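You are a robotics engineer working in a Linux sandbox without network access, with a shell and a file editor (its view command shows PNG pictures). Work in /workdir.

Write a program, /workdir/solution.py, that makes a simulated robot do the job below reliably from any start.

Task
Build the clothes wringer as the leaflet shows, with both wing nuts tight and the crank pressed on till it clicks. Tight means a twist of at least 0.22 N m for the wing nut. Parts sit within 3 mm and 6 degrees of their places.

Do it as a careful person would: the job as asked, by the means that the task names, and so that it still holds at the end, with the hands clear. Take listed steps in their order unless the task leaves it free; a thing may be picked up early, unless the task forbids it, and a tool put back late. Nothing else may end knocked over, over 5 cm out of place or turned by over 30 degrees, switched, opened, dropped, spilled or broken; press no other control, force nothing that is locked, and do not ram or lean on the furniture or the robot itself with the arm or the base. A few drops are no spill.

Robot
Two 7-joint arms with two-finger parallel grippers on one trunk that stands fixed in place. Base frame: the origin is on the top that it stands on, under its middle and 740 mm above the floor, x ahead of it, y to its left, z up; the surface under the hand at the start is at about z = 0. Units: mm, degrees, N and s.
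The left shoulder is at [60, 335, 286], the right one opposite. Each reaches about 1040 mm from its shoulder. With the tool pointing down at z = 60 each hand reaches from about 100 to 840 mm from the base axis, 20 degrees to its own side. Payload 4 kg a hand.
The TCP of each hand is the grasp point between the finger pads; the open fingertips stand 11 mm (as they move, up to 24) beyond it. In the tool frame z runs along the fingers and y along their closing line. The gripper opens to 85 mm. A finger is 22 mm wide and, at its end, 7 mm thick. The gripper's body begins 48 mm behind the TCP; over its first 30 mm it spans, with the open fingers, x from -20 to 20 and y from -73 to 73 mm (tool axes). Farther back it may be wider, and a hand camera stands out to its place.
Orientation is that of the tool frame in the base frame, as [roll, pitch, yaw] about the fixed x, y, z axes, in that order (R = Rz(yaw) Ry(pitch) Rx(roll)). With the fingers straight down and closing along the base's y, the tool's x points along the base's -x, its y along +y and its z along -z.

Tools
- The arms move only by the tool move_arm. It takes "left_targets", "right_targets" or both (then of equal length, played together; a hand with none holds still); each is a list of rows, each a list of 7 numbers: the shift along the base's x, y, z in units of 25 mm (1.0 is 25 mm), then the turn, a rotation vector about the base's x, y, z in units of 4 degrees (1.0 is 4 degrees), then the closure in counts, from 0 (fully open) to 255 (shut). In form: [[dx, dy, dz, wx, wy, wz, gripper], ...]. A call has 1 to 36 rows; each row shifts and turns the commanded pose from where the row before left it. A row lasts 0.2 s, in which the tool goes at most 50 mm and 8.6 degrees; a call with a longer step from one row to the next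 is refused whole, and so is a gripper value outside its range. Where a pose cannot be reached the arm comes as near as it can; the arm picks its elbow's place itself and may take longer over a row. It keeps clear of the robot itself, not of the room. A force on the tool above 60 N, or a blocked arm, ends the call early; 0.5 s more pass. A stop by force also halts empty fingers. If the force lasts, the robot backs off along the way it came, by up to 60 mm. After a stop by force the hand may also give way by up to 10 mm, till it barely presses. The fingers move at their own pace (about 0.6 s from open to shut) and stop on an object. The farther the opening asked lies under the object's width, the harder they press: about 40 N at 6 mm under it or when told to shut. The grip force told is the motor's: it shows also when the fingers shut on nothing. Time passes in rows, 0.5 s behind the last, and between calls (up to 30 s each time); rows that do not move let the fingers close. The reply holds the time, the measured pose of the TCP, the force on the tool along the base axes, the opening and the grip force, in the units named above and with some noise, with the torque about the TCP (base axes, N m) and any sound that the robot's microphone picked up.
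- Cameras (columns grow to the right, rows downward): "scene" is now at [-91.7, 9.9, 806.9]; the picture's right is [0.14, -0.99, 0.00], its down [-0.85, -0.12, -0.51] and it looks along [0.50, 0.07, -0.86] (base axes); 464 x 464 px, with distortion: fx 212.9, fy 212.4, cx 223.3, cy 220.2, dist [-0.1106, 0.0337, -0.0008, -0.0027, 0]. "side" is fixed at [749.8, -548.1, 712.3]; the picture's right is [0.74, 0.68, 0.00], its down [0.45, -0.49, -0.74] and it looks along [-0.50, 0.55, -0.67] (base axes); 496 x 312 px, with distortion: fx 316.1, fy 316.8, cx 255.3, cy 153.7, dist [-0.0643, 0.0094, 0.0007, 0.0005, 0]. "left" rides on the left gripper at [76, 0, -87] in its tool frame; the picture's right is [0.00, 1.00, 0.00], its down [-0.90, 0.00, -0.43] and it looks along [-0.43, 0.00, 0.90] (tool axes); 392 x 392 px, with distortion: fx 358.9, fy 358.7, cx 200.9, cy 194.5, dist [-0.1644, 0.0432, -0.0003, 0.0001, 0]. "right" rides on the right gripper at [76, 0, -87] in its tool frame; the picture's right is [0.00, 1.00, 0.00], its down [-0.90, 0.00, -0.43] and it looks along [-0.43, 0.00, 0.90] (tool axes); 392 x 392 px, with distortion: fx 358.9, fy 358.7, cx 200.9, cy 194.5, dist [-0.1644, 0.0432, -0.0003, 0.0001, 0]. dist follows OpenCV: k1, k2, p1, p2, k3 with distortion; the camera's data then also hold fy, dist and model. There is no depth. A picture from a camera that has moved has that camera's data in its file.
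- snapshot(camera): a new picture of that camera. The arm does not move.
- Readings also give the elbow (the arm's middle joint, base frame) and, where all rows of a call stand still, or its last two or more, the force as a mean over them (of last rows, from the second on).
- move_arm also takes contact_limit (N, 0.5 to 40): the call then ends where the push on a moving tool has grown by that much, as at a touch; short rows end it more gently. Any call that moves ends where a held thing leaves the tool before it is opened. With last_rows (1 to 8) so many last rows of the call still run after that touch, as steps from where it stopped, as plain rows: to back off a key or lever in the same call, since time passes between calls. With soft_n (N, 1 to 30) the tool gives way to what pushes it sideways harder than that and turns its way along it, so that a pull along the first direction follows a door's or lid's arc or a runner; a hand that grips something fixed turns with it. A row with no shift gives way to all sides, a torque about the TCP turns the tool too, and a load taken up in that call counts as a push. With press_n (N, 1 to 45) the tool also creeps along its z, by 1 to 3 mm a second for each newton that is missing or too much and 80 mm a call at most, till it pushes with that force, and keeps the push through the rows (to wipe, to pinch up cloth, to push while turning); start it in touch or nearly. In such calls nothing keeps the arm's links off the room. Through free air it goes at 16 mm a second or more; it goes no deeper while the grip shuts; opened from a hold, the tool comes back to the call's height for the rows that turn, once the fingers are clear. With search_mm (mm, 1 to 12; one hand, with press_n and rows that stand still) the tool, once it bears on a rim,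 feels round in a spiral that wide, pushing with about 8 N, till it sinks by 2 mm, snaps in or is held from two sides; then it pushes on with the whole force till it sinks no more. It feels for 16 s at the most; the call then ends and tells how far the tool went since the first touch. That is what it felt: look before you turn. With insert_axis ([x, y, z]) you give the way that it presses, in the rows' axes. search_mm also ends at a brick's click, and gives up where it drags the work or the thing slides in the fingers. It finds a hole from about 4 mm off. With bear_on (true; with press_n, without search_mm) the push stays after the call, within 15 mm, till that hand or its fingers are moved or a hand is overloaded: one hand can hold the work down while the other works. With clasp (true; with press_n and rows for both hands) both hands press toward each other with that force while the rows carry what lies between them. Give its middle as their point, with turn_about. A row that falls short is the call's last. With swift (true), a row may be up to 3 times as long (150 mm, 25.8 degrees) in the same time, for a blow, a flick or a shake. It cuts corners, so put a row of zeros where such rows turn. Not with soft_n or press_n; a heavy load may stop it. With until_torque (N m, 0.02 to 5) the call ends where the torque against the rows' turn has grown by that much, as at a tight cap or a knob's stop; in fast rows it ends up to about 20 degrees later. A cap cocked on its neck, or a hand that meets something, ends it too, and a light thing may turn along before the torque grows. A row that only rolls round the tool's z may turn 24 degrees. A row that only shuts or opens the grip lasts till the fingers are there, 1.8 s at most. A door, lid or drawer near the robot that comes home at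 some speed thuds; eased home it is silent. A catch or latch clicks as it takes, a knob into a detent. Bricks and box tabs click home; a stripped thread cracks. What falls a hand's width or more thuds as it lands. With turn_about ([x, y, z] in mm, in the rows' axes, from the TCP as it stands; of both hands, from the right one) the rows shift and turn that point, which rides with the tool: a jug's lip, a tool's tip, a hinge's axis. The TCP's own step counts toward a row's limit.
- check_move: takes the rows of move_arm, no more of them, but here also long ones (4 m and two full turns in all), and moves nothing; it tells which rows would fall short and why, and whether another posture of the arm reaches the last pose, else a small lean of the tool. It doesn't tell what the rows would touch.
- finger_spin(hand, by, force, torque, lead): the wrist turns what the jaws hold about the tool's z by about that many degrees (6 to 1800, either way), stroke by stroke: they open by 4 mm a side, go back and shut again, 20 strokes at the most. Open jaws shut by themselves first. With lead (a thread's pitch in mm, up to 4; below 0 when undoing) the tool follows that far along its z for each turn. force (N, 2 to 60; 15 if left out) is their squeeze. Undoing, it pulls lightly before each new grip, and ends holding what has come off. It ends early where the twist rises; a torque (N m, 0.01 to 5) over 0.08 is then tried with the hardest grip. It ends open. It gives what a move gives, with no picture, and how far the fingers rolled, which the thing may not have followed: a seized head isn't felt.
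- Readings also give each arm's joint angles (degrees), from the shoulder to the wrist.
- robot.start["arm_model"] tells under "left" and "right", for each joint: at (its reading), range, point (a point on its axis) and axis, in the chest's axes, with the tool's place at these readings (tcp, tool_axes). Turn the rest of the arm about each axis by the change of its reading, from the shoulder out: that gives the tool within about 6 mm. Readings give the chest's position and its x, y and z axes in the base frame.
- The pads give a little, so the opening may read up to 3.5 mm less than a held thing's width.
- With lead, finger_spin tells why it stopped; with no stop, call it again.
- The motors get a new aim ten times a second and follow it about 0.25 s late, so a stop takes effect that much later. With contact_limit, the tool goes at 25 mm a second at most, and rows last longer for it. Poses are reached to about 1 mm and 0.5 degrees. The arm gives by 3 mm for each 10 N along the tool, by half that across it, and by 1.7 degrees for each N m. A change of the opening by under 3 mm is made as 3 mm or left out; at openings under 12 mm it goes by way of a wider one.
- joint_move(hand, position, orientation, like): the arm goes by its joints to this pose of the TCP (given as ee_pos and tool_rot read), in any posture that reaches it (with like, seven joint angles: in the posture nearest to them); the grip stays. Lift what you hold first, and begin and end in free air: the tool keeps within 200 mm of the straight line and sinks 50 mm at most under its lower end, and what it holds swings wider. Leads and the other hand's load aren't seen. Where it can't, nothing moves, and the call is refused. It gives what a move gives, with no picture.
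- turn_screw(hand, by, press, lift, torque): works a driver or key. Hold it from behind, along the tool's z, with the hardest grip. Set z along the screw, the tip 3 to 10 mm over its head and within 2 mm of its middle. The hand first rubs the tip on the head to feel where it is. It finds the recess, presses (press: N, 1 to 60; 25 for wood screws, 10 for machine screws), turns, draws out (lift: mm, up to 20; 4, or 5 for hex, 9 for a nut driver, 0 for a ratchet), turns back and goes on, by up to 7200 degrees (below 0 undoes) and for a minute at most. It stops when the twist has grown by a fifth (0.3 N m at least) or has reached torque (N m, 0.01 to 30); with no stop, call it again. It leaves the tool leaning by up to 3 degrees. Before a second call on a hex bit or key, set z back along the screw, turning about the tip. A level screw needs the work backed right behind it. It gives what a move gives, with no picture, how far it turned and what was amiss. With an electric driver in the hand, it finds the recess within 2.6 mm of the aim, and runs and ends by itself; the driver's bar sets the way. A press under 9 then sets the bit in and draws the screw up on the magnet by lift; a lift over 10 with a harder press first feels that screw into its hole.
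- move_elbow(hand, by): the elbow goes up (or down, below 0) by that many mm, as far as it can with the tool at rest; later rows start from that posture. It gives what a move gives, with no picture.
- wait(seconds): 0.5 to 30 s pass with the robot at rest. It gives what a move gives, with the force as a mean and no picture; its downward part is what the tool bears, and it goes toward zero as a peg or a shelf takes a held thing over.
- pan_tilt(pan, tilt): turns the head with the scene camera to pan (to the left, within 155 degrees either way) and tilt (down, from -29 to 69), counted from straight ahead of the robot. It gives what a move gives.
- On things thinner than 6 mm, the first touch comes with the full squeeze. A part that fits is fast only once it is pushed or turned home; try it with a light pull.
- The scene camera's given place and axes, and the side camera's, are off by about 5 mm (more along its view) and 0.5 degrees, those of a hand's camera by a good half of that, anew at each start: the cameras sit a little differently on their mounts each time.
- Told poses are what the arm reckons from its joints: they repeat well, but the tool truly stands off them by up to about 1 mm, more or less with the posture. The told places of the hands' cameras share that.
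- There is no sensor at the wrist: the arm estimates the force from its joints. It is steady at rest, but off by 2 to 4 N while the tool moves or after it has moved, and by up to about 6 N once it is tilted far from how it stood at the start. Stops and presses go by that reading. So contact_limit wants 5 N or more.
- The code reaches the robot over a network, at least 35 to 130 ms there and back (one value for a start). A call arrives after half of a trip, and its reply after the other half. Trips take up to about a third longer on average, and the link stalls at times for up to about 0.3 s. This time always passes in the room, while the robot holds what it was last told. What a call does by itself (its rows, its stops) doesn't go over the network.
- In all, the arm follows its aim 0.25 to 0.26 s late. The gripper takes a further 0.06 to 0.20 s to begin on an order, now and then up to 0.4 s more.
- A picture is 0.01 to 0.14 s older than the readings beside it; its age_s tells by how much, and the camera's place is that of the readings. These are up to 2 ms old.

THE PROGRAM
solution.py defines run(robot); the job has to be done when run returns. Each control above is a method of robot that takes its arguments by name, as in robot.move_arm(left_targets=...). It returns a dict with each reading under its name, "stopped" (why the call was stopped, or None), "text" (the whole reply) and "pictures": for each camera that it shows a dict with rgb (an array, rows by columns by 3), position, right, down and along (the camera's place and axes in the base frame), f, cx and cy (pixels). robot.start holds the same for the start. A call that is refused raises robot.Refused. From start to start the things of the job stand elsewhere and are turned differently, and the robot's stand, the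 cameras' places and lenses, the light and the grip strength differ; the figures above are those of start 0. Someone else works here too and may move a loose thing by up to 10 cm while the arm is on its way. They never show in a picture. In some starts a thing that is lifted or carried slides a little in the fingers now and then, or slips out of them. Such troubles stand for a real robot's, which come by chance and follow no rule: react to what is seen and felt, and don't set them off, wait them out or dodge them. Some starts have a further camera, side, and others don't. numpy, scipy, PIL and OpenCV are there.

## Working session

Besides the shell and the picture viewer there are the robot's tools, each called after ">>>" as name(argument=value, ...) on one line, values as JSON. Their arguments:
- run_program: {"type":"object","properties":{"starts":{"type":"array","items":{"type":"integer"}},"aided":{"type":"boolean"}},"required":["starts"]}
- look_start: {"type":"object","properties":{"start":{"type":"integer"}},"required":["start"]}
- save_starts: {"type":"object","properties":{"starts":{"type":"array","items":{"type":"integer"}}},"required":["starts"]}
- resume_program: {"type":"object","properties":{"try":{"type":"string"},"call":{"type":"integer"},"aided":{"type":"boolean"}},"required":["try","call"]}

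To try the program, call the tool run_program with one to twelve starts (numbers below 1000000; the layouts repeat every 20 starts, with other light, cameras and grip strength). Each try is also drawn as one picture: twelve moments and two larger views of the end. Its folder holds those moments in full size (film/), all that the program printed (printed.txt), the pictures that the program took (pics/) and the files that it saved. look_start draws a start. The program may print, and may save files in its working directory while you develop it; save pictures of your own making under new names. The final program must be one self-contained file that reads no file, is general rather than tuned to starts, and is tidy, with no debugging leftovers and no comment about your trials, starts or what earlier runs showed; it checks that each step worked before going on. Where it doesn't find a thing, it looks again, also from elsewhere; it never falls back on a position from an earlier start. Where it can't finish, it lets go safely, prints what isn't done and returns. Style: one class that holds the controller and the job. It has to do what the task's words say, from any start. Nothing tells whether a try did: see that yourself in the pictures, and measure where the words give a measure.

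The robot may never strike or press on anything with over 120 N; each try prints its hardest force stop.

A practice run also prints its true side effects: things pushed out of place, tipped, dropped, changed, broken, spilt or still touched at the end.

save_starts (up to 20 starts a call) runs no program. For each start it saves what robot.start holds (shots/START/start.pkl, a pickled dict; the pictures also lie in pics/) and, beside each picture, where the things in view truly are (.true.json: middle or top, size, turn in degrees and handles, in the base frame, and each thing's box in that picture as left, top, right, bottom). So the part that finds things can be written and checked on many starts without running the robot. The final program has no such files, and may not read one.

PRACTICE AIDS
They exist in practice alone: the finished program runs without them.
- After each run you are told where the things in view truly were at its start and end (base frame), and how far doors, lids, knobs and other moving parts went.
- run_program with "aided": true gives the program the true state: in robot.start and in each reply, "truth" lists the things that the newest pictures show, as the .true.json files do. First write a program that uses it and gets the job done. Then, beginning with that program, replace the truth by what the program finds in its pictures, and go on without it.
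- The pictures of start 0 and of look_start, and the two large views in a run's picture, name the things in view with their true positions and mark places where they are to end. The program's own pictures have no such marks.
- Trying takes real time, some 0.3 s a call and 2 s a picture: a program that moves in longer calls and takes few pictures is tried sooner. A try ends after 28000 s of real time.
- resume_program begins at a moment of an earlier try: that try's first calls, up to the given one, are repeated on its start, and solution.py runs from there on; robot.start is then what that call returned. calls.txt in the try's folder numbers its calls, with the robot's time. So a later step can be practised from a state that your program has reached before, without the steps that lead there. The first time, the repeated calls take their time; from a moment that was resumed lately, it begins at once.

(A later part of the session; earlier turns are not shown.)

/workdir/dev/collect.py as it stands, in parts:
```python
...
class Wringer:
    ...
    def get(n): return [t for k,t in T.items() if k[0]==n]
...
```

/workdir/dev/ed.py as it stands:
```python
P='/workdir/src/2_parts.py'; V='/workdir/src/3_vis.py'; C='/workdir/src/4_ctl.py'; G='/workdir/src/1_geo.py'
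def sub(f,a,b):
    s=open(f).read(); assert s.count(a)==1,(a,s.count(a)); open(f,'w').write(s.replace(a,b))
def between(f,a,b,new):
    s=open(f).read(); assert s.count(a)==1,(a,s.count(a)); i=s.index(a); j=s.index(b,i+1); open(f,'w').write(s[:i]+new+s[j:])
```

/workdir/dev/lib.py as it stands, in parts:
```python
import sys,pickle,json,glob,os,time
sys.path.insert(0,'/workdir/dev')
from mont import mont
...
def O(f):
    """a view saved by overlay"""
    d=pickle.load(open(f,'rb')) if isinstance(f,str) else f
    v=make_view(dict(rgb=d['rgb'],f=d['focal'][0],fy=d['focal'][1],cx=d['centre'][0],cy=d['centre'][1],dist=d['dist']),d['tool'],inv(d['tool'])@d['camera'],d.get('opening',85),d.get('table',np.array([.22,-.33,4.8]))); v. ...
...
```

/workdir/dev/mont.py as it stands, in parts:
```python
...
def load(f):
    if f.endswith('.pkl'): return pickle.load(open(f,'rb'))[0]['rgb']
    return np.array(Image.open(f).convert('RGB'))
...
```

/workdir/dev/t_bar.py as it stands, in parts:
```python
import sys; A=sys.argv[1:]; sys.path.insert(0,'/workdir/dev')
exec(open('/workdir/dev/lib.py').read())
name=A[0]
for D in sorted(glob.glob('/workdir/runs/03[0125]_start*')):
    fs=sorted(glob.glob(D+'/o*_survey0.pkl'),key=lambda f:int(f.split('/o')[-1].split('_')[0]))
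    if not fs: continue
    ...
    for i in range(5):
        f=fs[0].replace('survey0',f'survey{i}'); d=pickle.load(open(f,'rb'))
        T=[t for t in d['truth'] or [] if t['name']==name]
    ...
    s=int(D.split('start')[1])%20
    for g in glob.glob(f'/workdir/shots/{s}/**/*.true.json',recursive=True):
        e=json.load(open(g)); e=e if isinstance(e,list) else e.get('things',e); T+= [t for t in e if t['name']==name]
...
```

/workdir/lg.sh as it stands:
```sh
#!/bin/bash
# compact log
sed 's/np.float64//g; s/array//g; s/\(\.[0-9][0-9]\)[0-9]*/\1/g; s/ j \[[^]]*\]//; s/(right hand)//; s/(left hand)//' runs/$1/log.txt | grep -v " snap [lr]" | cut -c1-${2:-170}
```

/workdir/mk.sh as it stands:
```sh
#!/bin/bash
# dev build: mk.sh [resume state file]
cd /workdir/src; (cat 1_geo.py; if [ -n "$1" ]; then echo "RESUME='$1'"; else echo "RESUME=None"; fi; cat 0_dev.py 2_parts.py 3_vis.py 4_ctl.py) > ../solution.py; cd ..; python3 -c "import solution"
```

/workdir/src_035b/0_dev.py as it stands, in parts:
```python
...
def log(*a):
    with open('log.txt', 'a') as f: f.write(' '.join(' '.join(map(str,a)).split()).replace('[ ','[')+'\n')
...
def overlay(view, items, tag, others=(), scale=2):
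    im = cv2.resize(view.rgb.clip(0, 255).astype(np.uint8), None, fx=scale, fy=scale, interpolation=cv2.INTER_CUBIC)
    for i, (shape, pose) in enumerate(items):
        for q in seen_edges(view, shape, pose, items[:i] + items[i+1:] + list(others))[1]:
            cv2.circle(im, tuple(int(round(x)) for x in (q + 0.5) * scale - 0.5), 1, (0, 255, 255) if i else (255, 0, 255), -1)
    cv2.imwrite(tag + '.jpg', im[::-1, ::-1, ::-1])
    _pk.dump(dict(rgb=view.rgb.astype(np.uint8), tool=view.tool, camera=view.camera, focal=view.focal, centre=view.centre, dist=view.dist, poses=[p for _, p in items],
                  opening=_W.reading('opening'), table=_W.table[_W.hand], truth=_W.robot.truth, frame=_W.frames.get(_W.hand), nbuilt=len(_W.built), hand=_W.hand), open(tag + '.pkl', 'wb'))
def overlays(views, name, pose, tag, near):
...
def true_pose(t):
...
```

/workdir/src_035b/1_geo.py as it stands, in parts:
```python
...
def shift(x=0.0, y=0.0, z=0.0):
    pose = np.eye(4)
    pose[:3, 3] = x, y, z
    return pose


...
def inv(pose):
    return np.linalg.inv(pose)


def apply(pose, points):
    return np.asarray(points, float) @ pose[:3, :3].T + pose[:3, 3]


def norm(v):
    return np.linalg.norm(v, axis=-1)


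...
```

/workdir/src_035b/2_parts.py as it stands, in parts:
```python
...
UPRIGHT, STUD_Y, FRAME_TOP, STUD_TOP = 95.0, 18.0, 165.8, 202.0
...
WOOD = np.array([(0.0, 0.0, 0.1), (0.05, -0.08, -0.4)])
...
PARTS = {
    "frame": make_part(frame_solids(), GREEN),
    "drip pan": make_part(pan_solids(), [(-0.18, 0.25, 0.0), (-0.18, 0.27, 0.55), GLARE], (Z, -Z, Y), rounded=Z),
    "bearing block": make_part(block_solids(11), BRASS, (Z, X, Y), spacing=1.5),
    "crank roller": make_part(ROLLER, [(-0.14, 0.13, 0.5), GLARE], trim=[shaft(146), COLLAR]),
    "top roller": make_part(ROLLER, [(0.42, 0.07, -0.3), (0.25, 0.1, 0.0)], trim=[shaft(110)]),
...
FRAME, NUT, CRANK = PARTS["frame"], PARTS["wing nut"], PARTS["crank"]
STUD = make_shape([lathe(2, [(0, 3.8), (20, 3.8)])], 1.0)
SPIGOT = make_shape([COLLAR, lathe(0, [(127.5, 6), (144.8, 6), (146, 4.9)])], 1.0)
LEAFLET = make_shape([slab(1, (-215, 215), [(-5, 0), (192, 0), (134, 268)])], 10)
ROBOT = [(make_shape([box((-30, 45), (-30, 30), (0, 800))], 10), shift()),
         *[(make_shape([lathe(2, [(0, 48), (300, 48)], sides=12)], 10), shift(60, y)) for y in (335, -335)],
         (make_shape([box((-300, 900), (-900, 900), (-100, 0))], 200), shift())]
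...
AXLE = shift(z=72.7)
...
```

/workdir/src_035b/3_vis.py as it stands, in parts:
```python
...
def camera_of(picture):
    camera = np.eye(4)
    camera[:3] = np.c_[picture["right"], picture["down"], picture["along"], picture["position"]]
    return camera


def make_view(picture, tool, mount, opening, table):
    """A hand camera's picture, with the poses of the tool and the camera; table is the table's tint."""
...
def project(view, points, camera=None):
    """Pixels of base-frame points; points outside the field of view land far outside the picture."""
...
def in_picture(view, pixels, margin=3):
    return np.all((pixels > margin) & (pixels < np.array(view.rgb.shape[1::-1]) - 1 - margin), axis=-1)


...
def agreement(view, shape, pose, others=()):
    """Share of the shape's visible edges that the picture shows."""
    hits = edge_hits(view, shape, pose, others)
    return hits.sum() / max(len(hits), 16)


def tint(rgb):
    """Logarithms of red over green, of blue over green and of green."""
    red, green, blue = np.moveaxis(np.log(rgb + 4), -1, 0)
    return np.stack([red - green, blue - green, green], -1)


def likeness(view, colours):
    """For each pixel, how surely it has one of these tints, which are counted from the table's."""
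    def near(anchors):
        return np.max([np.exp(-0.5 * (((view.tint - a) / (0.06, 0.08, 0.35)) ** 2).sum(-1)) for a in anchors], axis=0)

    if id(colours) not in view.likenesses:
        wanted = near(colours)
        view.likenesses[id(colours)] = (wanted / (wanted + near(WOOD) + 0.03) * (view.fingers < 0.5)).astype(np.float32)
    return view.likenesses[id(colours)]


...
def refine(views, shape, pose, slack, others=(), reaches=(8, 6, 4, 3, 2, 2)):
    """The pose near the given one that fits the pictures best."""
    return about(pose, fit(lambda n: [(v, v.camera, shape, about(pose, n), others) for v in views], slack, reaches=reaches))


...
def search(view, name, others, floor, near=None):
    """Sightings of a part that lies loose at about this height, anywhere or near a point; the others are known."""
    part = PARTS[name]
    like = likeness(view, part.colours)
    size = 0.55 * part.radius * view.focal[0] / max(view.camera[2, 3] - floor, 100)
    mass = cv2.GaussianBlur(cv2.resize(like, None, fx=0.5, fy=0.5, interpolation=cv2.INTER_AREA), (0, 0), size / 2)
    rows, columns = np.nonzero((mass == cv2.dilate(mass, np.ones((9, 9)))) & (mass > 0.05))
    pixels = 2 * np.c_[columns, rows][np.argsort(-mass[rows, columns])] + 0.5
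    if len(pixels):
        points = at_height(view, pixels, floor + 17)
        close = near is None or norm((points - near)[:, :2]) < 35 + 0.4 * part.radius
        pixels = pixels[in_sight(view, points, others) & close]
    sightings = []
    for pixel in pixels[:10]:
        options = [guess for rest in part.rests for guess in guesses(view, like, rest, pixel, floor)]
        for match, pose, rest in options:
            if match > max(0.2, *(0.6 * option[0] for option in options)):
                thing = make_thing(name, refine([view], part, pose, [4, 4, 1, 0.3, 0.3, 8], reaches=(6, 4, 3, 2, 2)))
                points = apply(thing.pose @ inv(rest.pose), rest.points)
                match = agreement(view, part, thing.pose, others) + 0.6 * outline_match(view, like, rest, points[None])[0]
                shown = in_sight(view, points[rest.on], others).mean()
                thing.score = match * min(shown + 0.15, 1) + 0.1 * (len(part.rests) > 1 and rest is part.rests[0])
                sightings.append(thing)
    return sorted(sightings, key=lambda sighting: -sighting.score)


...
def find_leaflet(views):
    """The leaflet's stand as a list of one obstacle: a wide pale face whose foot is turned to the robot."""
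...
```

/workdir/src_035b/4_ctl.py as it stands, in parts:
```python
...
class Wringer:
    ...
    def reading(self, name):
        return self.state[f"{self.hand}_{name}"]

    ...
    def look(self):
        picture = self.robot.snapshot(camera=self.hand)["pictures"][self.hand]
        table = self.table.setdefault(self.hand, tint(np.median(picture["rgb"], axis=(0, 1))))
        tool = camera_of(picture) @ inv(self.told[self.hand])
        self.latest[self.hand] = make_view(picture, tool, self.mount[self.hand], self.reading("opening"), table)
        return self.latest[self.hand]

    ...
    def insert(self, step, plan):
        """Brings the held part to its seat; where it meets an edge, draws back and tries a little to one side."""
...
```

```bash
cd /workdir; cat > /tmp/e1.py <<'E'
exec(open('/workdir/dev/ed.py').read())
sub(V,'''def likeness(view, colours):
    """For each pixel, how surely it has one of these tints, which are counted from the table's."""
    def near(anchors):
        return np.max([np.exp(-0.5 * (((view.tint - a) / (0.06, 0.08, 0.35)) ** 2).sum(-1)) for a in anchors], axis=0)

    if id(colours) not in view.likenesses:
        wanted = near(colours)
        view.likenesses[id(colours)] = (wanted / (wanted + near(WOOD) + 0.03) * (view.fingers < 0.5)).astype(np.float32)
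''','''def nearness(tints, anchors):
    return np.max([np.exp(-0.5 * (((tints - anchor) / (0.06, 0.08, 0.35)) ** 2).sum(-1)) for anchor in anchors], axis=0)


def commonest_tint(rgb):
    tints = tint(cv2.GaussianBlur(rgb.astype(np.float32), (0, 0), 1.5)).reshape(-1, 3)
    commonest = np.median(tints, axis=0)
    for _ in range(10):
        commonest = np.average(tints, axis=0, weights=nearness(tints, [commonest]))
    return commonest


def likeness(view, colours):
    """For each pixel, how surely it has one of these tints, which are counted from the table's."""
    if id(colours) not in view.likenesses:
        wanted = nearness(view.tint, colours)
        share = wanted / (wanted + nearness(view.tint, WOOD) + 0.03)
        view.likenesses[id(colours)] = (share * (view.fingers < 0.5)).astype(np.float32)
''')
sub(C,'''        table = self.table.setdefault(self.hand, tint(np.median(picture["rgb"], axis=(0, 1))))
        tool = camera_of(picture) @ inv(self.told[self.hand])
        self.latest[self.hand] = make_view(picture, tool, self.mount[self.hand], self.reading("opening"), table)
''','''        if self.hand not in self.table:
            self.table[self.hand] = commonest_tint(picture["rgb"])
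        tool = camera_of(picture) @ inv(self.told[self.hand])
        self.latest[self.hand] = make_view(picture, tool, self.mount[self.hand], self.reading("opening"), self.table[self.hand])
''')
sub(V,'''    like = likeness(view, part.colours)
    size = 0.55''','''    like = likeness(view, part.colours).copy()
    for pose in (pose for shape, pose in others if shape is LEAFLET):
        cv2.fillConvexPoly(like, cv2.convexHull(project(view, apply(pose, LEAFLET.point)).astype(np.int32)), 0.0)
    size = 0.55''')
sub('/workdir/src/0_dev.py',"table=_W.table[_W.hand], truth=_W.robot.truth, frame=_W.frames.get(_W.hand)","table=tint(255*cv2.GaussianBlur(view.rgb/255,(0,0),0.7))[9,9]-view.tint[9,9], truth=_W.robot.truth, frame=_W.frames.get(_W.hand)")
E
python3 /tmp/e1.py; ./mk.sh; cat > dev/t_survey.py <<'E'
import sys; A=sys.argv[1:]; sys.path.insert(0,'/workdir/dev')
exec(open('/workdir/dev/lib.py').read())
ims=[]
for D in A:
    f=sorted(glob.glob(D+'/o*_survey0.pkl'),key=lambda f:int(f.split('/o')[-1].split('_')[0]))[0]
    d=[pickle.load(open(f.replace('survey0',f'survey{i}'),'rb')) for i in range(5)]
    for i in range(5): d[i]['table']=commonest_tint(d[0 if i<2 else 2]['rgb'])
    views=[O(e) for e in d]; fix=ROBOT+find_leaflet(views); others=[(FRAME,d[0]['frame'])]+fix
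    s=int(D.split('start')[1])%20; T={}
    for g in glob.glob(f'/workdir/shots/{s}/**/*.true.json',recursive=True):
        e=json.load(open(g)); e=e if isinstance(e,list) else e.get('things',e)
        for t in e: T[t['name'],tuple(t['centre'])]=t
    out=[]
    for name in PARTS:
        if name=='frame': continue
        sg=[x for v in views for x in search(v,name,others,3.0)]
        mids=[apply(true_pose(t),PARTS[name].core.mean(0)) for t in T.values() if t['name'].replace('wringer ','')==name]
        good=[max([x.score for x in sg if norm((x.middle-m)[:2])<12+PARTS[name].radius/5]+[0]) for m in mids]
        bad=max([x.score for x in sg if min(norm((x.middle-m)[:2]) for m in mids)>12+PARTS[name].radius/2]+[0])
        out.append(f"{name[:2]}{name[-2:]} "+'/'.join(f'{g:.2f}' for g in good)+f'({bad:.1f})'+'!'*int(min(good)<max(bad,1.0)))
    print(D[-3:],len(fix)-len(ROBOT),' '.join(out),flush=True)
E
export OMP_NUM_THREADS=1; (python3 dev/t_survey.py runs/035_start* > /tmp/a.txt &  python3 dev/t_survey.py runs/032_start* runs/030_start{44,51} runs/031_start{69,71} > /tmp/b.txt; wait); cat /tmp/a.txt /tmp/b.txt
```

```text
200 1 dran 1.33(0.8) beck 1.48/1.44(0.9) crer 1.36(0.8) toer 1.46(0.0) prck 1.40/1.38(0.7) leng 1.62(0.8) toar 1.47(1.0) wiut 1.37/1.36(1.0) crnk 1.48(0.5)
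201 1 dran 1.35(1.1) beck 1.44/1.40(0.9) crer 1.38(0.7) toer 1.28(0.0) prck 1.40/1.39(0.8) leng 1.61(0.9) toar 1.27(0.9) wiut 1.36/1.36(1.0) crnk 1.41(0.6)
202 1 dran 1.47(0.8) beck 1.47/1.55(0.8) crer 1.40(0.7) toer 1.42(0.0) prck 1.41/1.31(0.7) leng 1.62(0.9) toar 1.49(0.9) wiut 1.25/1.35(1.0) crnk 1.49(0.6)
203 1 dran 1.37(0.9) beck 1.46/1.49(0.9) crer 1.34(0.7) toer 1.44(0.0) prck 1.37/1.37(0.6) leng 1.61(0.9) toar 1.49(1.1) wiut 1.39/1.26(1.0) crnk 1.47(0.6)
205 1 dran 1.46(1.2) beck 1.41/1.44(0.9) crer 1.35(0.8) toer 1.46(0.0) prck 1.25/1.24(0.8) leng 1.59(1.0) toar 1.25(0.9) wiut 1.38/1.34(1.0) crnk 1.48(0.7)
206 1 dran 1.32(0.7) beck 1.50/1.48(1.0) crer 1.26(0.8) toer 1.44(0.0) prck 1.35/1.19(0.7) leng 1.59(0.9) toar 1.50(1.0) wiut 1.38/1.39(1.0) crnk 1.46(0.5)
208 1 dran 1.39(0.8) beck 1.40/1.37(0.9) crer 1.43(0.8) toer 1.39(0.0) prck 1.33/1.36(0.7) leng 1.61(0.7) toar 1.48(1.0) wiut 1.31/1.34(1.0) crnk 1.45(0.5)
209 1 dran 1.55(1.1) beck 1.27/1.24(0.9) crer 1.39(0.7) toer 1.47(0.0) prck 1.31/1.18(0.8) leng 1.61(0.9) toar 1.43(1.0) wiut 1.26/1.18(1.0) crnk 1.25(0.6)
210 1 dran 1.48(1.2) beck 1.24/1.20(0.9) crer 1.39(0.7) toer 1.43(0.0) prck 1.29/1.12(0.7) leng 1.61(0.9) toar 1.41(1.0) wiut 1.35/1.29(0.9) crnk 1.32(0.7)
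212 1 dran 1.43(0.8) beck 1.54/1.47(0.9) crer 1.36(0.7) toer 1.45(0.0) prck 1.40/1.33(0.7) leng 1.62(0.9) toar 1.51(0.8) wiut 1.32/1.30(1.1) crnk 1.51(0.6)
213 1 dran 1.38(1.1) beck 1.45/1.44(0.8) crer 1.36(0.8) toer 1.46(0.0) prck 1.34/1.28(0.7) leng 1.58(0.9) toar 1.24(0.9) wiut 1.32/1.35(1.0) crnk 1.45(0.6)
217 1 dran 1.41(1.0) beck 1.21/1.46(0.9) crer 1.43(0.7) toer 1.41(0.0) prck 1.32/1.26(0.7) leng 1.61(0.7) toar 1.46(0.8) wiut 1.35/1.25(1.0) crnk 1.43(0.5)
t80 1 dran 1.36(0.8) beck 1.51/1.54(0.9) crer 1.37(0.8) toer 1.44(0.0) prck 1.34/1.35(0.7) leng 1.61(0.9) toar 1.48(1.0) wiut 1.34/1.33(1.0) crnk 1.48(0.5)
t81 1 dran 1.38(1.2) beck 1.47/1.38(0.9) crer 1.39(0.7) toer 1.41(0.0) prck 1.34/1.39(0.7) leng 1.58(0.9) toar 1.38(0.9) wiut 1.30/1.33(1.0) crnk 1.42(0.6)
t83 1 dran 1.37(0.8) beck 1.48/1.42(0.9) crer 1.42(0.7) toer 1.45(0.0) prck 1.35/1.39(0.7) leng 1.60(0.9) toar 1.48(0.9) wiut 1.39/1.26(1.0) crnk 1.49(0.6)
t84 1 dran 1.50(1.1) beck 1.35/1.32(0.9) crer 1.38(0.7) toer 1.42(0.0) prck 1.25/1.32(0.8) leng 1.62(0.7) toar 1.41(1.0) wiut 1.36/1.26(1.0) crnk 1.38(0.6)
t86 1 dran 1.33(0.9) beck 1.51/1.50(1.0) crer 1.34(0.7) toer 1.36(0.0) prck 1.36/1.27(0.8) leng 1.63(0.9) toar 1.49(1.0) wiut 1.42/1.35(1.0) crnk 1.47(0.5)
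t87 1 dran 1.39(0.9) beck 1.43/1.43(0.9) crer 1.39(0.7) toer 1.45(0.0) prck 1.18/1.23(0.8) leng 1.58(0.9) toar 1.50(1.0) wiut 1.36/1.32(1.0) crnk 1.47(0.6)
t89 1 dran 1.47(1.1) beck 1.25/1.26(0.9) crer 1.37(0.7) toer 1.42(0.0) prck 1.35/1.25(0.7) leng 1.60(0.8) toar 1.41(0.9) wiut 1.34/1.15(1.0) crnk 1.29(0.6)
t90 1 dran 1.48(1.1) beck 1.30/1.20(0.9) crer 1.36(0.7) toer 1.37(0.0) prck 1.23/1.14(0.7) leng 1.61(0.8) toar 1.42(0.8) wiut 1.31/1.31(0.9) crnk 1.35(0.6)
t92 1 dran 1.41(0.8) beck 1.41/1.50(0.9) crer 1.34(0.7) toer 1.49(0.0) prck 1.35/1.29(0.8) leng 1.60(0.9) toar 1.48(0.8) wiut 1.35/1.34(1.0) crnk 1.49(0.5)
t93 1 dran 1.45(1.2) beck 1.43/1.43(0.9) crer 1.36(0.8) toer 1.50(0.0) prck 1.40/1.30(0.7) leng 1.58(0.9) toar 1.26(0.9) wiut 1.39/1.35(1.0) crnk 1.43(0.6)
t96 1 dran 1.38(1.1) beck 1.29/1.46(0.9) crer 1.39(0.7) toer 1.39(0.0) prck 1.34/1.38(0.6) leng 1.62(0.8) toar 1.47(0.9) wiut 1.33/1.29(1.0) crnk 1.44(0.8)
t98 1 dran 1.40(0.9) beck 1.46/1.43(0.8) crer 1.38(0.7) toer 1.41(0.0) prck 1.33/1.33(0.8) leng 1.61(0.9) toar 1.51(1.0) wiut 1.38/1.26(1.1) crnk 1.50(0.6)
t44 1 dran 1.50(1.1) beck 1.32/1.31(0.9) crer 1.34(0.7) toer 1.47(0.0) prck 1.23/1.29(0.7) leng 1.61(0.8) toar 1.43(0.9) wiut 1.34/1.31(1.0) crnk 1.40(0.5)
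t51 1 dran 1.37(1.1) beck 1.26/1.25(0.9) crer 1.33(0.8) toer 1.38(0.0) prck 1.29/1.25(0.7) leng 1.60(0.8) toar 1.42(1.0) wiut 1.27/1.20(1.0) crnk 1.30(0.6)
t69 1 dran 1.42(1.0) beck 1.38/1.28(0.9) crer 1.31(0.7) toer 1.40(0.0) prck 1.37/1.31(0.8) leng 1.62(0.8) toar 1.45(1.0) wiut 1.29/1.14(1.0) crnk 1.38(0.6)
t71 1 dran 1.41(1.1) beck 1.39/1.35(1.0) crer 1.34(0.7) toer 1.44(0.0) prck 1.37/1.29(0.8) leng 1.62(0.8) toar 1.44(0.9) wiut 1.30/1.26(1.1) crnk 1.43(0.6)
```

```bash
cd /workdir; cat > /tmp/e1.py <<'E'
exec(open('/workdir/dev/ed.py').read())
sub(V,'''    for pose in (pose for shape, pose in others if shape is LEAFLET):
        cv2.fillConvexPoly(like, cv2.convexHull(project(view, apply(pose, LEAFLET.point)).astype(np.int32)), 0.0)
''','''    for pixels in (project(view, apply(pose, shape.point)) for shape, pose in others if shape is LEAFLET):
        if in_picture(view, pixels).any():
            cv2.fillConvexPoly(like, cv2.convexHull(pixels[norm(pixels) < 3000].astype(np.int32)), 0.0)
''')
E
python3 /tmp/e1.py; ./mk.sh; cat > dev/t_guide.py <<'E'
import sys; A=sys.argv[1:]; sys.path.insert(0,'/workdir/dev')
exec(open('/workdir/dev/lib.py').read())
FINE=(5,4,3,2,2)
for D in A:
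    fs=sorted(glob.glob(D+'/o*_aim.pkl'),key=lambda f:int(f.split('/o')[-1].split('_')[0])); n=0
    for f in fs:
        d=pickle.load(open(f,'rb'))
        if d['nbuilt']<9: continue
        v=O(d); crank=d['nbuilt']==11; shape=SPIGOT if crank else STUD; part=CRANK if crank else NUT
        v.blockers.append((part,v.poses[0]))
        if v.camera[2,3]>(230 if crank else 335): first=v; continue
        n+=crank
        if n>4: break
        place=AXLE if crank else shift(*((UPRIGHT,STUD_Y) if d['nbuilt']==9 else (-UPRIGHT,-STUD_Y)),182.)
        F=d['frame']; views=[first,v]; t=time.time()
        poses=[refine(views,shape,F@shift(x,y)@place,[.8,.8,.3,.01,.01,.01],(),FINE) for x,y in product((0,-2.5,2.5),repeat=2)]
        ag=[[agreement(w,shape,p) for w in views] for p in poses]; k=np.argmax(np.sum(ag,1))
        print(D[-3:],f.split('/')[-1][:5],'crank' if crank else 'nut','old',(inv(F@place)@v.poses[1])[:3,3],np.array([agreement(w,shape,v.poses[1]) for w in views]),'new',(inv(F@place)@poses[k])[:3,3],np.array(ag[k]),k)
E
OMP_NUM_THREADS=1 python3 dev/t_guide.py runs/035_start* | sed 's/  */ /g'
```

```text
200 o566_ nut old [-0.26 -0.67 -0. ] [0.61 0.7 ] new [1.75 0.29 0.03] [0.87 0.53] 6
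200 o703_ nut old [ 0.48 0.36 -0.14] [0.71 0.88] new [ 0.45 0.32 -0.04] [0.71 0.87] 0
200 o835_ crank old [-0.8 0.23 -0.02] [0. 0.7] new [-0.78 0.24 -0.06] [0. 0.73] 0
201 o725_ nut old [0.38 0.22 0.02] [0.76 0.83] new [ 0.11 0.47 -0.01] [0.84 0.77] 0
201 o855_ nut old [ 0.16 0.22 -0.11] [0.67 0.9 ] new [ 0.06 0.25 -0.01] [0.64 0.91] 0
201 o984_ crank old [-0.24 1.21 -0.21] [0. 0.64] new [-0.21 1.28 -0.06] [0. 0.65] 0
202 o565_ nut old [-0.16 0.13 -0.01] [0.71 0.71] new [ 0.14 0.52 -0.01] [0.82 0.74] 0
202 o693_ nut old [ 0.96 0.07 -0.01] [0.73 0.9 ] new [ 0.97 0.01 -0.02] [0.79 0.9 ] 0
202 o697_ nut old [ 0.99 0.03 -0.03] [0.8 0.86] new [ 1.02 -0.33 0.01] [0.8 0.91] 1
202 o701_ nut old [ 0.82 -0.15 -0.08] [0.75 0.83] new [ 0.9 -0.52 -0.03] [0.75 0.95] 1
202 o705_ nut old [ 0.75 -0.02 -0.02] [0.71 0.84] new [ 0.76 -0.47 0.01] [0.79 0.9 ] 1
202 o831_ crank old [ 0.42 0.2 -0.17] [0. 0.77] new [ 0.4 0.07 -0.07] [0. 0.72] 0
202 o835_ crank old [-0.96 0.35 -0.12] [0. 0.76] new [-1.02 0.24 -0.05] [0. 0.78] 0
202 o839_ crank old [-0.82 0.23 -0.13] [0. 0.75] new [-0.84 0.1 -0.05] [0. 0.74] 0
202 o843_ crank old [-1.23 0.47 -0.09] [0. 0.78] new [-1.28 0.33 -0.03] [0. 0.77] 0
203 o571_ nut old [-0.01 -0.22 -0.06] [0.77 0.9 ] new [ 0.03 -0.2 -0.02] [0.8 0.9] 0
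203 o731_ nut old [-0.36 -0.25 0.02] [0.91 0.94] new [-0.37 -0.24 -0.03] [0.92 0.94] 0
203 o859_ crank old [-1.22 -0.57 -0.17] [0. 0.78] new [-1.49 -0.72 -0.14] [0. 0.8] 4
205 o680_ nut old [0.54 0.98 0.03] [0.8 0.65] new [ 0.4 1.22 -0.03] [0.89 0.7 ] 2
205 o684_ nut old [0.6 0.97 0.04] [0.75 0.6 ] new [ 0.32 1.17 -0.04] [0.89 0.63] 2
205 o688_ nut old [0.61 1.03 0.06] [0.78 0.61] new [ 0.38 1.29 -0.05] [0.84 0.72] 2
205 o692_ nut old [0.48 0.97 0.03] [0.83 0.54] new [ 0.23 1.16 -0.05] [0.87 0.65] 2
205 o865_ nut old [ 0.45 0.23 -0.02] [0.69 0.82] new [ 0.49 0.16 -0.02] [0.69 0.8 ] 0
205 o869_ nut old [ 0.56 0.29 -0.05] [0.8 0.86] new [ 0.53 0.22 -0.04] [0.74 0.81] 0
205 o989_ crank old [-0.09 -1.6 -0.1 ] [0. 0.27] new [-1.12 1.13 -0.05] [0. 0.7] 0
205 o993_ crank old [ 0.74 -1.82 -0.19] [0. 0.23] new [-2.47 0.96 -0.08] [0. 0.71] 3
205 o997_ crank old [ 1.01 -1.64 -0.19] [0. 0.25] new [-2.59 1.05 -0.07] [0. 0.68] 3
205 o1001 crank old [ 0.94 -1.65 -0.2 ] [0. 0.25] new [-2.65 1.09 -0.1 ] [0. 0.69] 3
206 o674_ nut old [ 0.56 -0.05 -0.05] [0.93 0.83] new [ 0.75 -0.13 -0.03] [0.91 0.88] 6
206 o843_ nut old [ 0.57 -0.91 -0.02] [0.64 0.83] new [ 1.29 -0.33 0.03] [0.61 0.81] 6
206 o966_ crank old [-0.68 0.69 0.07] [0. 0.7] new [-0.98 0.71 -0.07] [0. 0.75] 3
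208 o626_ nut old [ 0.39 0.61 -0.02] [0.59 0.66] new [-0.55 1.4 0.04] [0.83 0.67] 2
208 o749_ nut old [ 0.03 0.25 -0.06] [0.87 0.84] new [ 0.05 0.23 -0.03] [0.87 0.84] 0
208 o869_ crank old [ 0.52 -0.14 -0.09] [0. 0.67] new [ 0.59 -0.12 -0.06] [0. 0.67] 0
209 o733_ nut old [-0.71 -0.1 -0. ] [0.69 0.81] new [-0.7 -0.03 -0.01] [0.69 0.78] 0
209 o737_ nut old [-0.72 -0.24 0.02] [0.6 0.79] new [-0.71 -0.14 0.01] [0.66 0.71] 0
209 o741_ nut old [-0.75 -0.04 -0.03] [0.71 0.72] new [-0.75 0.04 -0.01] [0.77 0.71] 0
209 o1034 nut old [-0.82 0.28 -0.02] [0.79 0.88] new [-0.74 0.22 -0.01] [0.79 0.88] 0
209 o1147 crank old [ 0.18 0.58 -0.17] [0. 0.71] new [ 0.23 0.76 -0.03] [0. 0.71] 2
210 o743_ nut old [-0.86 -0.38 0.05] [0.67 0.86] new [-0.89 -0.33 0. ] [0.69 0.82] 0
210 o747_ nut old [-1.09 -0.4 0.06] [0.67 0.78] new [-1.53 -0.26 0.03] [0.8 0.68] 3
210 o751_ nut old [-0.95 -0.39 0.06] [0.68 0.84] new [-0.94 -0.34 -0.01] [0.72 0.84] 0
210 o902_ nut old [-1. -0.26 0.14] [0.69 0.81] new [-0.89 -0.28 0.01] [0.69 0.81] 0
210 o906_ nut old [-1.09 -0.27 0.09] [0.69 0.86] new [-0.98 -0.24 -0.02] [0.71 0.84] 0
210 o1038 crank old [ 0.77 -0.02 -0.09] [0. 0.71] new [ 0.82 -0.08 -0.08] [0. 0.73] 0
212 o663_ nut old [-0.59 -0.32 0.01] [0.83 0.65] new [-0.55 -0.28 -0.03] [0.79 0.65] 0
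212 o819_ nut old [-0.17 -0.42 -0.1 ] [0.51 0.81] new [-0.11 -0.52 -0.02] [0.57 0.85] 0
212 o942_ crank old [-0.7 -1.3 0.06] [0. 0.66] new [-0.53 -1.3 -0.01] [0. 0.68] 0
213 o739_ nut old [-0.19 0.58 0.01] [0.82 0.83] new [-0.19 0.55 0.02] [0.82 0.87] 0
213 o890_ nut old [ 0.64 0.07 -0.09] [0.74 0.88] new [ 0.61 0.09 -0.02] [0.74 0.88] 0
213 o1013 crank old [-0.72 1.16 -0.26] [0. 0.69] new [-0.78 1.4 -0.04] [0. 0.74] 2
217 o550_ nut old [-0.05 0.4 -0.04] [0.59 0.77] new [-0.17 0.27 -0.02] [0.71 0.77] 0
217 o695_ nut old [ 0.03 -0.06 -0.09] [0.75 0.74] new [ 0.01 -0.03 -0.04] [0.75 0.74] 0
217 o821_ crank old [-0.06 -0.06 -0.08] [0. 0.68] new [ 0.03 -0.09 -0.02] [0. 0.66] 0
```

```bash
cd /workdir; cat > pk.sh <<'E'
#!/bin/bash
# poke counts and troubles per run
for D in runs/$1_start*; do python3 - $D <<'P'
import sys,re
out=[];n=0
for l in open(sys.argv[1]+'/log.txt'):
    if l.startswith('POKE'): n+=1; name=l.split()[1][:4]; last=re.search(r'\[.*\]',l).group(0)
    elif n and l.startswith(('SEATED','TROUBLE','===','END')): out.append(f"{name}{n}"+(last.replace(' ',',').replace('.,',',').replace('.]',']') if n>1 else '')); n=0
print(sys.argv[1][-3:],' '.join(out))
P
done
E
chmod +x pk.sh; ./pk.sh 035; ./pk.sh 032 | cut -c1-190
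```

```text
200 drip1 bear1 bear1 cran1 top1 pres1 pres1 leaf1 top1 wing1 wing1 cran1
201 drip1 drip1 bear1 bear1 cran1 top1 pres2[0,0] pres1 leaf1 top1 wing1 wing1 cran1
202 drip1 bear1 bear1 cran1 top1 pres1 pres4[-1,0] leaf1 top1 wing1 wing4[-1,0] cran4[-1,0]
203 drip1 bear1 bear1 cran1 top1 pres1 pres3[1,0] leaf1 top1 wing1 wing1 cran1
205 drip1 bear4[-1,0] bear4[-1,0] cran1 top1 pres4[-1,0] pres4[-1,0] leaf1 top1 wing4[-1,0] wing2[0,0] cran16[-3,0] cran3[1,0]
206 drip1 drip1 bear4[-1,0] bear1 cran1 top1 pres2[0,0] pres1 leaf1 top1 wing1 wing1 cran1
208 drip1 drip1 bear1 bear1 cran1 top1 pres1 pres1 leaf1 top1 wing1 wing1 cran1
209 drip1 bear2[0,0] bear3[1,0] cran1 top1 pres1 pres3[1,0] leaf1 top1 wing3[1,0] wing1 cran1
210 drip1 bear3[1,0] bear3[1,0] cran1 top1 pres3[1,0] pres3[1,0] leaf1 top1 wing3[1,0] wing2[0,0] cran1
212 drip1 drip1 bear1 bear1 cran1 top1 pres4[-1,0] pres1 leaf1 top1 wing1 wing1 cran1
213 drip1 drip1 bear1 bear2[0,0] cran1 top1 pres1 pres2[0,0] leaf1 top1 wing1 wing1 cran1
217 drip1 bear1 bear1 cran1 top1 pres1 pres1 leaf1 top1 wing1 wing1 cran1
t80 drip1 bear1 bear1 cran1 top1 pres1 pres1 leaf1 top1 wing1 wing2[0,0] cran1
t81 drip1 bear1 bear1 cran1 top1 pres1 pres1 leaf1 top1 wing1 wing1 cran6[0,1] cran16[-3,0] cran16[-3,0] cran16[-3,0] cran16[-3,0] cran16[-3,0] cran16[-3,0] cran16[-3,0]
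t83 drip1 bear1 bear1 cran1 top1 pres1 pres2[0,0] leaf1 top1 wing1 wing1 cran5[0,1]
t84 drip1 bear3[1,0] bear1 cran1 top1 pres2[0,0] pres1 leaf1 top1 wing1 wing1 cran3[1,0]
t86 drip1 bear1 bear1 cran1 top1 pres1 pres1 leaf1 top1 wing1 wing2[0,0] cran5[0,1] cran2[0,0] cran16[-3,0] cran16[-3,0]
t87 drip1 bear1 bear1 cran1 top1 pres1 pres1 leaf1 top1 wing1 wing1 cran16[-3,0] cran16[-3,0] cran4[-1,0]
t89 drip2[0,0] bear3[1,0] bear1 cran1 top1 pres3[1,0] pres1 leaf1 top1 wing1 wing1 cran16[-3,0] cran1
t90 drip5[0,1] drip4[-1,0] bear1 bear1 cran1 top1 pres1 pres2[0,0] leaf1 top1 wing1 wing2[0,0] cran1 cran16[-3,0]
t92 drip1 bear1 bear1 cran1 top1 pres2[0,0] pres1 leaf1 top1 wing1 wing1 cran17[-3,0] cran29[-1.2,-3.6]
t93 drip1 bear2[0,0] bear1 cran1 top1 pres1 pres1 leaf1 top1 wing2[0,0] wing1 cran16[-3,0] cran2[0,0]
t96 drip1 bear2[0,0] bear1 cran1 top1 pres3[1,0] pres3[1,0] leaf1 top1 wing1 wing5[0,1] cran16[-3,0] cran18[-2,0] cran16[-3,0] cran17[-3,0] cran5[0,1]
t98 drip4[-1,0] bear4[-1,0] bear1 cran1 top1 pres2[0,0] pres2[0,0] leaf1 top1 wing1 wing1 cran3[1,0]
```

```bash
cd /workdir; cat src/exp8.py ex.sh; grep -l "slipped" runs/03[25]_*/printed.txt runs/02[78]_*/printed.txt | while read f; do echo $f $(grep slipped $f); done; ./lg.sh 035_start213 200 | grep -B6 -A3 "TROUBLE bearing"; ./dg.sh 035_start213 200 | grep -A12 "TROUBLE bearing" | grep -v "^found"
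```

```text
_take, _rng, _done = Wringer.take, None, set()
def take(self, plan):
    global _rng
    _rng = _rng or np.random.default_rng(int(abs(self.robot.start['right_ee_pos'][0] * 1000 + self.robot.start['left_ee_pos'][1] * 77)))
    self.robot.fuse = None
    _take(self, plan)
    if len(self.built) not in _done and _rng.random() < P_DROP:
        self.robot.fuse = int(_rng.integers(0, 30))
    _done.add(len(self.built))
Wringer.take = take
_lg = Wringer.let_go
def let_go(self):
    self.robot.fuse = None
    return _lg(self)
Wringer.let_go = let_go
P_DROP = 0.3
#!/bin/bash
# experiment build: ex.sh state.pkl expN.py
cd /workdir; ./mk.sh "$1"; cat src/$2 >> solution.py; python3 -c "import solution"
runs/032_start80/printed.txt crank: it slipped out of the fingers
runs/032_start81/printed.txt crank: it slipped out of the fingers
runs/032_start86/printed.txt bearing block: it slipped out of the fingers bearing block: it slipped out of the fingers crank: it slipped out of the fingers crank: it slipped out of the fingers
runs/032_start87/printed.txt crank: it slipped out of the fingers crank: it slipped out of the fingers
runs/032_start89/printed.txt crank: it slipped out of the fingers
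runs/032_start90/printed.txt pressure block: it slipped out of the fingers crank: it slipped out of the fingers crank: it slipped out of the fingers
runs/032_start92/printed.txt crank: it slipped out of the fingers
runs/032_start96/printed.txt crank: it slipped out of the fingers crank: it slipped out of the fingers
runs/035_start213/printed.txt bearing block: it slipped out of the fingers
runs/027_start38/printed.txt bearing block: it slipped out of the fingers
runs/027_start45/printed.txt pressure block: it slipped out of the fingers
#205 t434/842 3 l [232.6 -155.5 71.8] [179.9 -10. 0.1] F [-1.7 0.5 0.6] T [-0.1 -0.35 -0.02] o 36.8 0.1
near [0.05 0.11 -1.14] [236.7 -155.5 14.56] [-0.03 -0.04 89.95] 0.85 TRUE [237.0, -155.0, 15.0] y-90.0 t0 d[-0.5 0.3 0.44]
#207 t437/846 14 l {'contact_limit': 8} [232.3 -155.8 40.3] [-180. -10. -0.4] F [-3.9 0.4 0.5] T [-0.15 -0.55 0.05] o 36.8 0.1
#208 t439/848 3 l [232.4 -156. 40.4] [179.9 -10.1 -0.4] F [-3.48 0.1 0.38] T [-0.08 -0.53 0.06] o 25.6 36.8
held [0.01 -0.17 -0.1 -0.01 -0.06 0.51] seen [0.02 -0.14 0.21 0.02 -0.78 0.53] 0.82 0.81 TRUE [237.0, -156.0, 15.0] y-90.0 t0 d[-0.72 0.28 0.44]
#210 t441/851 5 l [232.4 -155.6 65. ] [179.8 -10.1 -0.4] F [-0.1 1.8 -0.3] T [-0.22 -0.21 -0.14] o 17.9 0.1 stopped in row 5 : the held thing left the tool; the commanded pose is now the measured one
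TROUBLE bearing block it slipped out of the fingers
#211 t442/851 3 l [232.3 -155.6 64.9] [179.8 -10.1 -0.4] F [-0.1 1.74 -0.34] T [-0.19 -0.2 -0.13] o 28.8 0.2
#212 t444/853 7 l [232.4 -156.2 90.3] [179.8 -10.1 -0.4] F [-1.8 -1.1 -0.2] T [0.08 -0.29 0.21] o 28.8 0.1
#213 t446/854 8 l [232.5 -155.4 261. ] [179.8 -10.1 -0.4] F [-1. 1.5 -0.3] T [-0.24 -0.31 -0.06] o 28.8 0.0
TROUBLE bearing block it slipped out of the fingers
unsure [] []
```

```bash
cd /workdir; ls; ls src; wc -l src/*; cat mk.sh fin.sh ex.sh
```

```text
dev
dg.sh
ex.sh
fin.sh
lg.sh
mk.sh
pics
pk.sh
runs
shots
solution.py
src
src_023
src_025
src_027
src_030
src_031
src_032
src_035
src_035b
src_old
start0
tab.py
0_dev.py
1_geo.py
2_parts.py
3_vis.py
4_ctl.py
exp1.py
exp2.py
exp3.py
exp4.py
exp5.py
exp6.py
exp7.py
exp8.py
exp9.py
    88 src/0_dev.py
   116 src/1_geo.py
   360 src/2_parts.py
   380 src/3_vis.py
   765 src/4_ctl.py
    91 src/exp1.py
    19 src/exp2.py
   109 src/exp3.py
    16 src/exp4.py
    34 src/exp5.py
     6 src/exp6.py
    23 src/exp7.py
    18 src/exp8.py
    16 src/exp9.py
  2041 total
#!/bin/bash
# dev build: mk.sh [resume state file]
cd /workdir/src; (cat 1_geo.py; if [ -n "$1" ]; then echo "RESUME='$1'"; else echo "RESUME=None"; fi; cat 0_dev.py 2_parts.py 3_vis.py 4_ctl.py) > ../solution.py; cd ..; python3 -c "import solution"
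#!/bin/bash
# final build: no dev parts
cd /workdir; python3 - <<'P'
out=[]; dedent=False
for f in ('1_geo.py','2_parts.py','3_vis.py','4_ctl.py'):
    for line in open('src/'+f):
        if line.rstrip().endswith('#DEV0'): dedent=True; continue
        if line.rstrip().endswith('#DEV'): continue
        if dedent: line=line[4:]; dedent=False
        out.append(line)
open('solution.py','w').write(''.join(out))
P
python3 -c "import solution"; grep -n "log(\|DEV\|overlay\|keep(self" solution.py; wc -l solution.py
#!/bin/bash
# experiment build: ex.sh state.pkl expN.py
cd /workdir; ./mk.sh "$1"; cat src/$2 >> solution.py; python3 -c "import solution"
```

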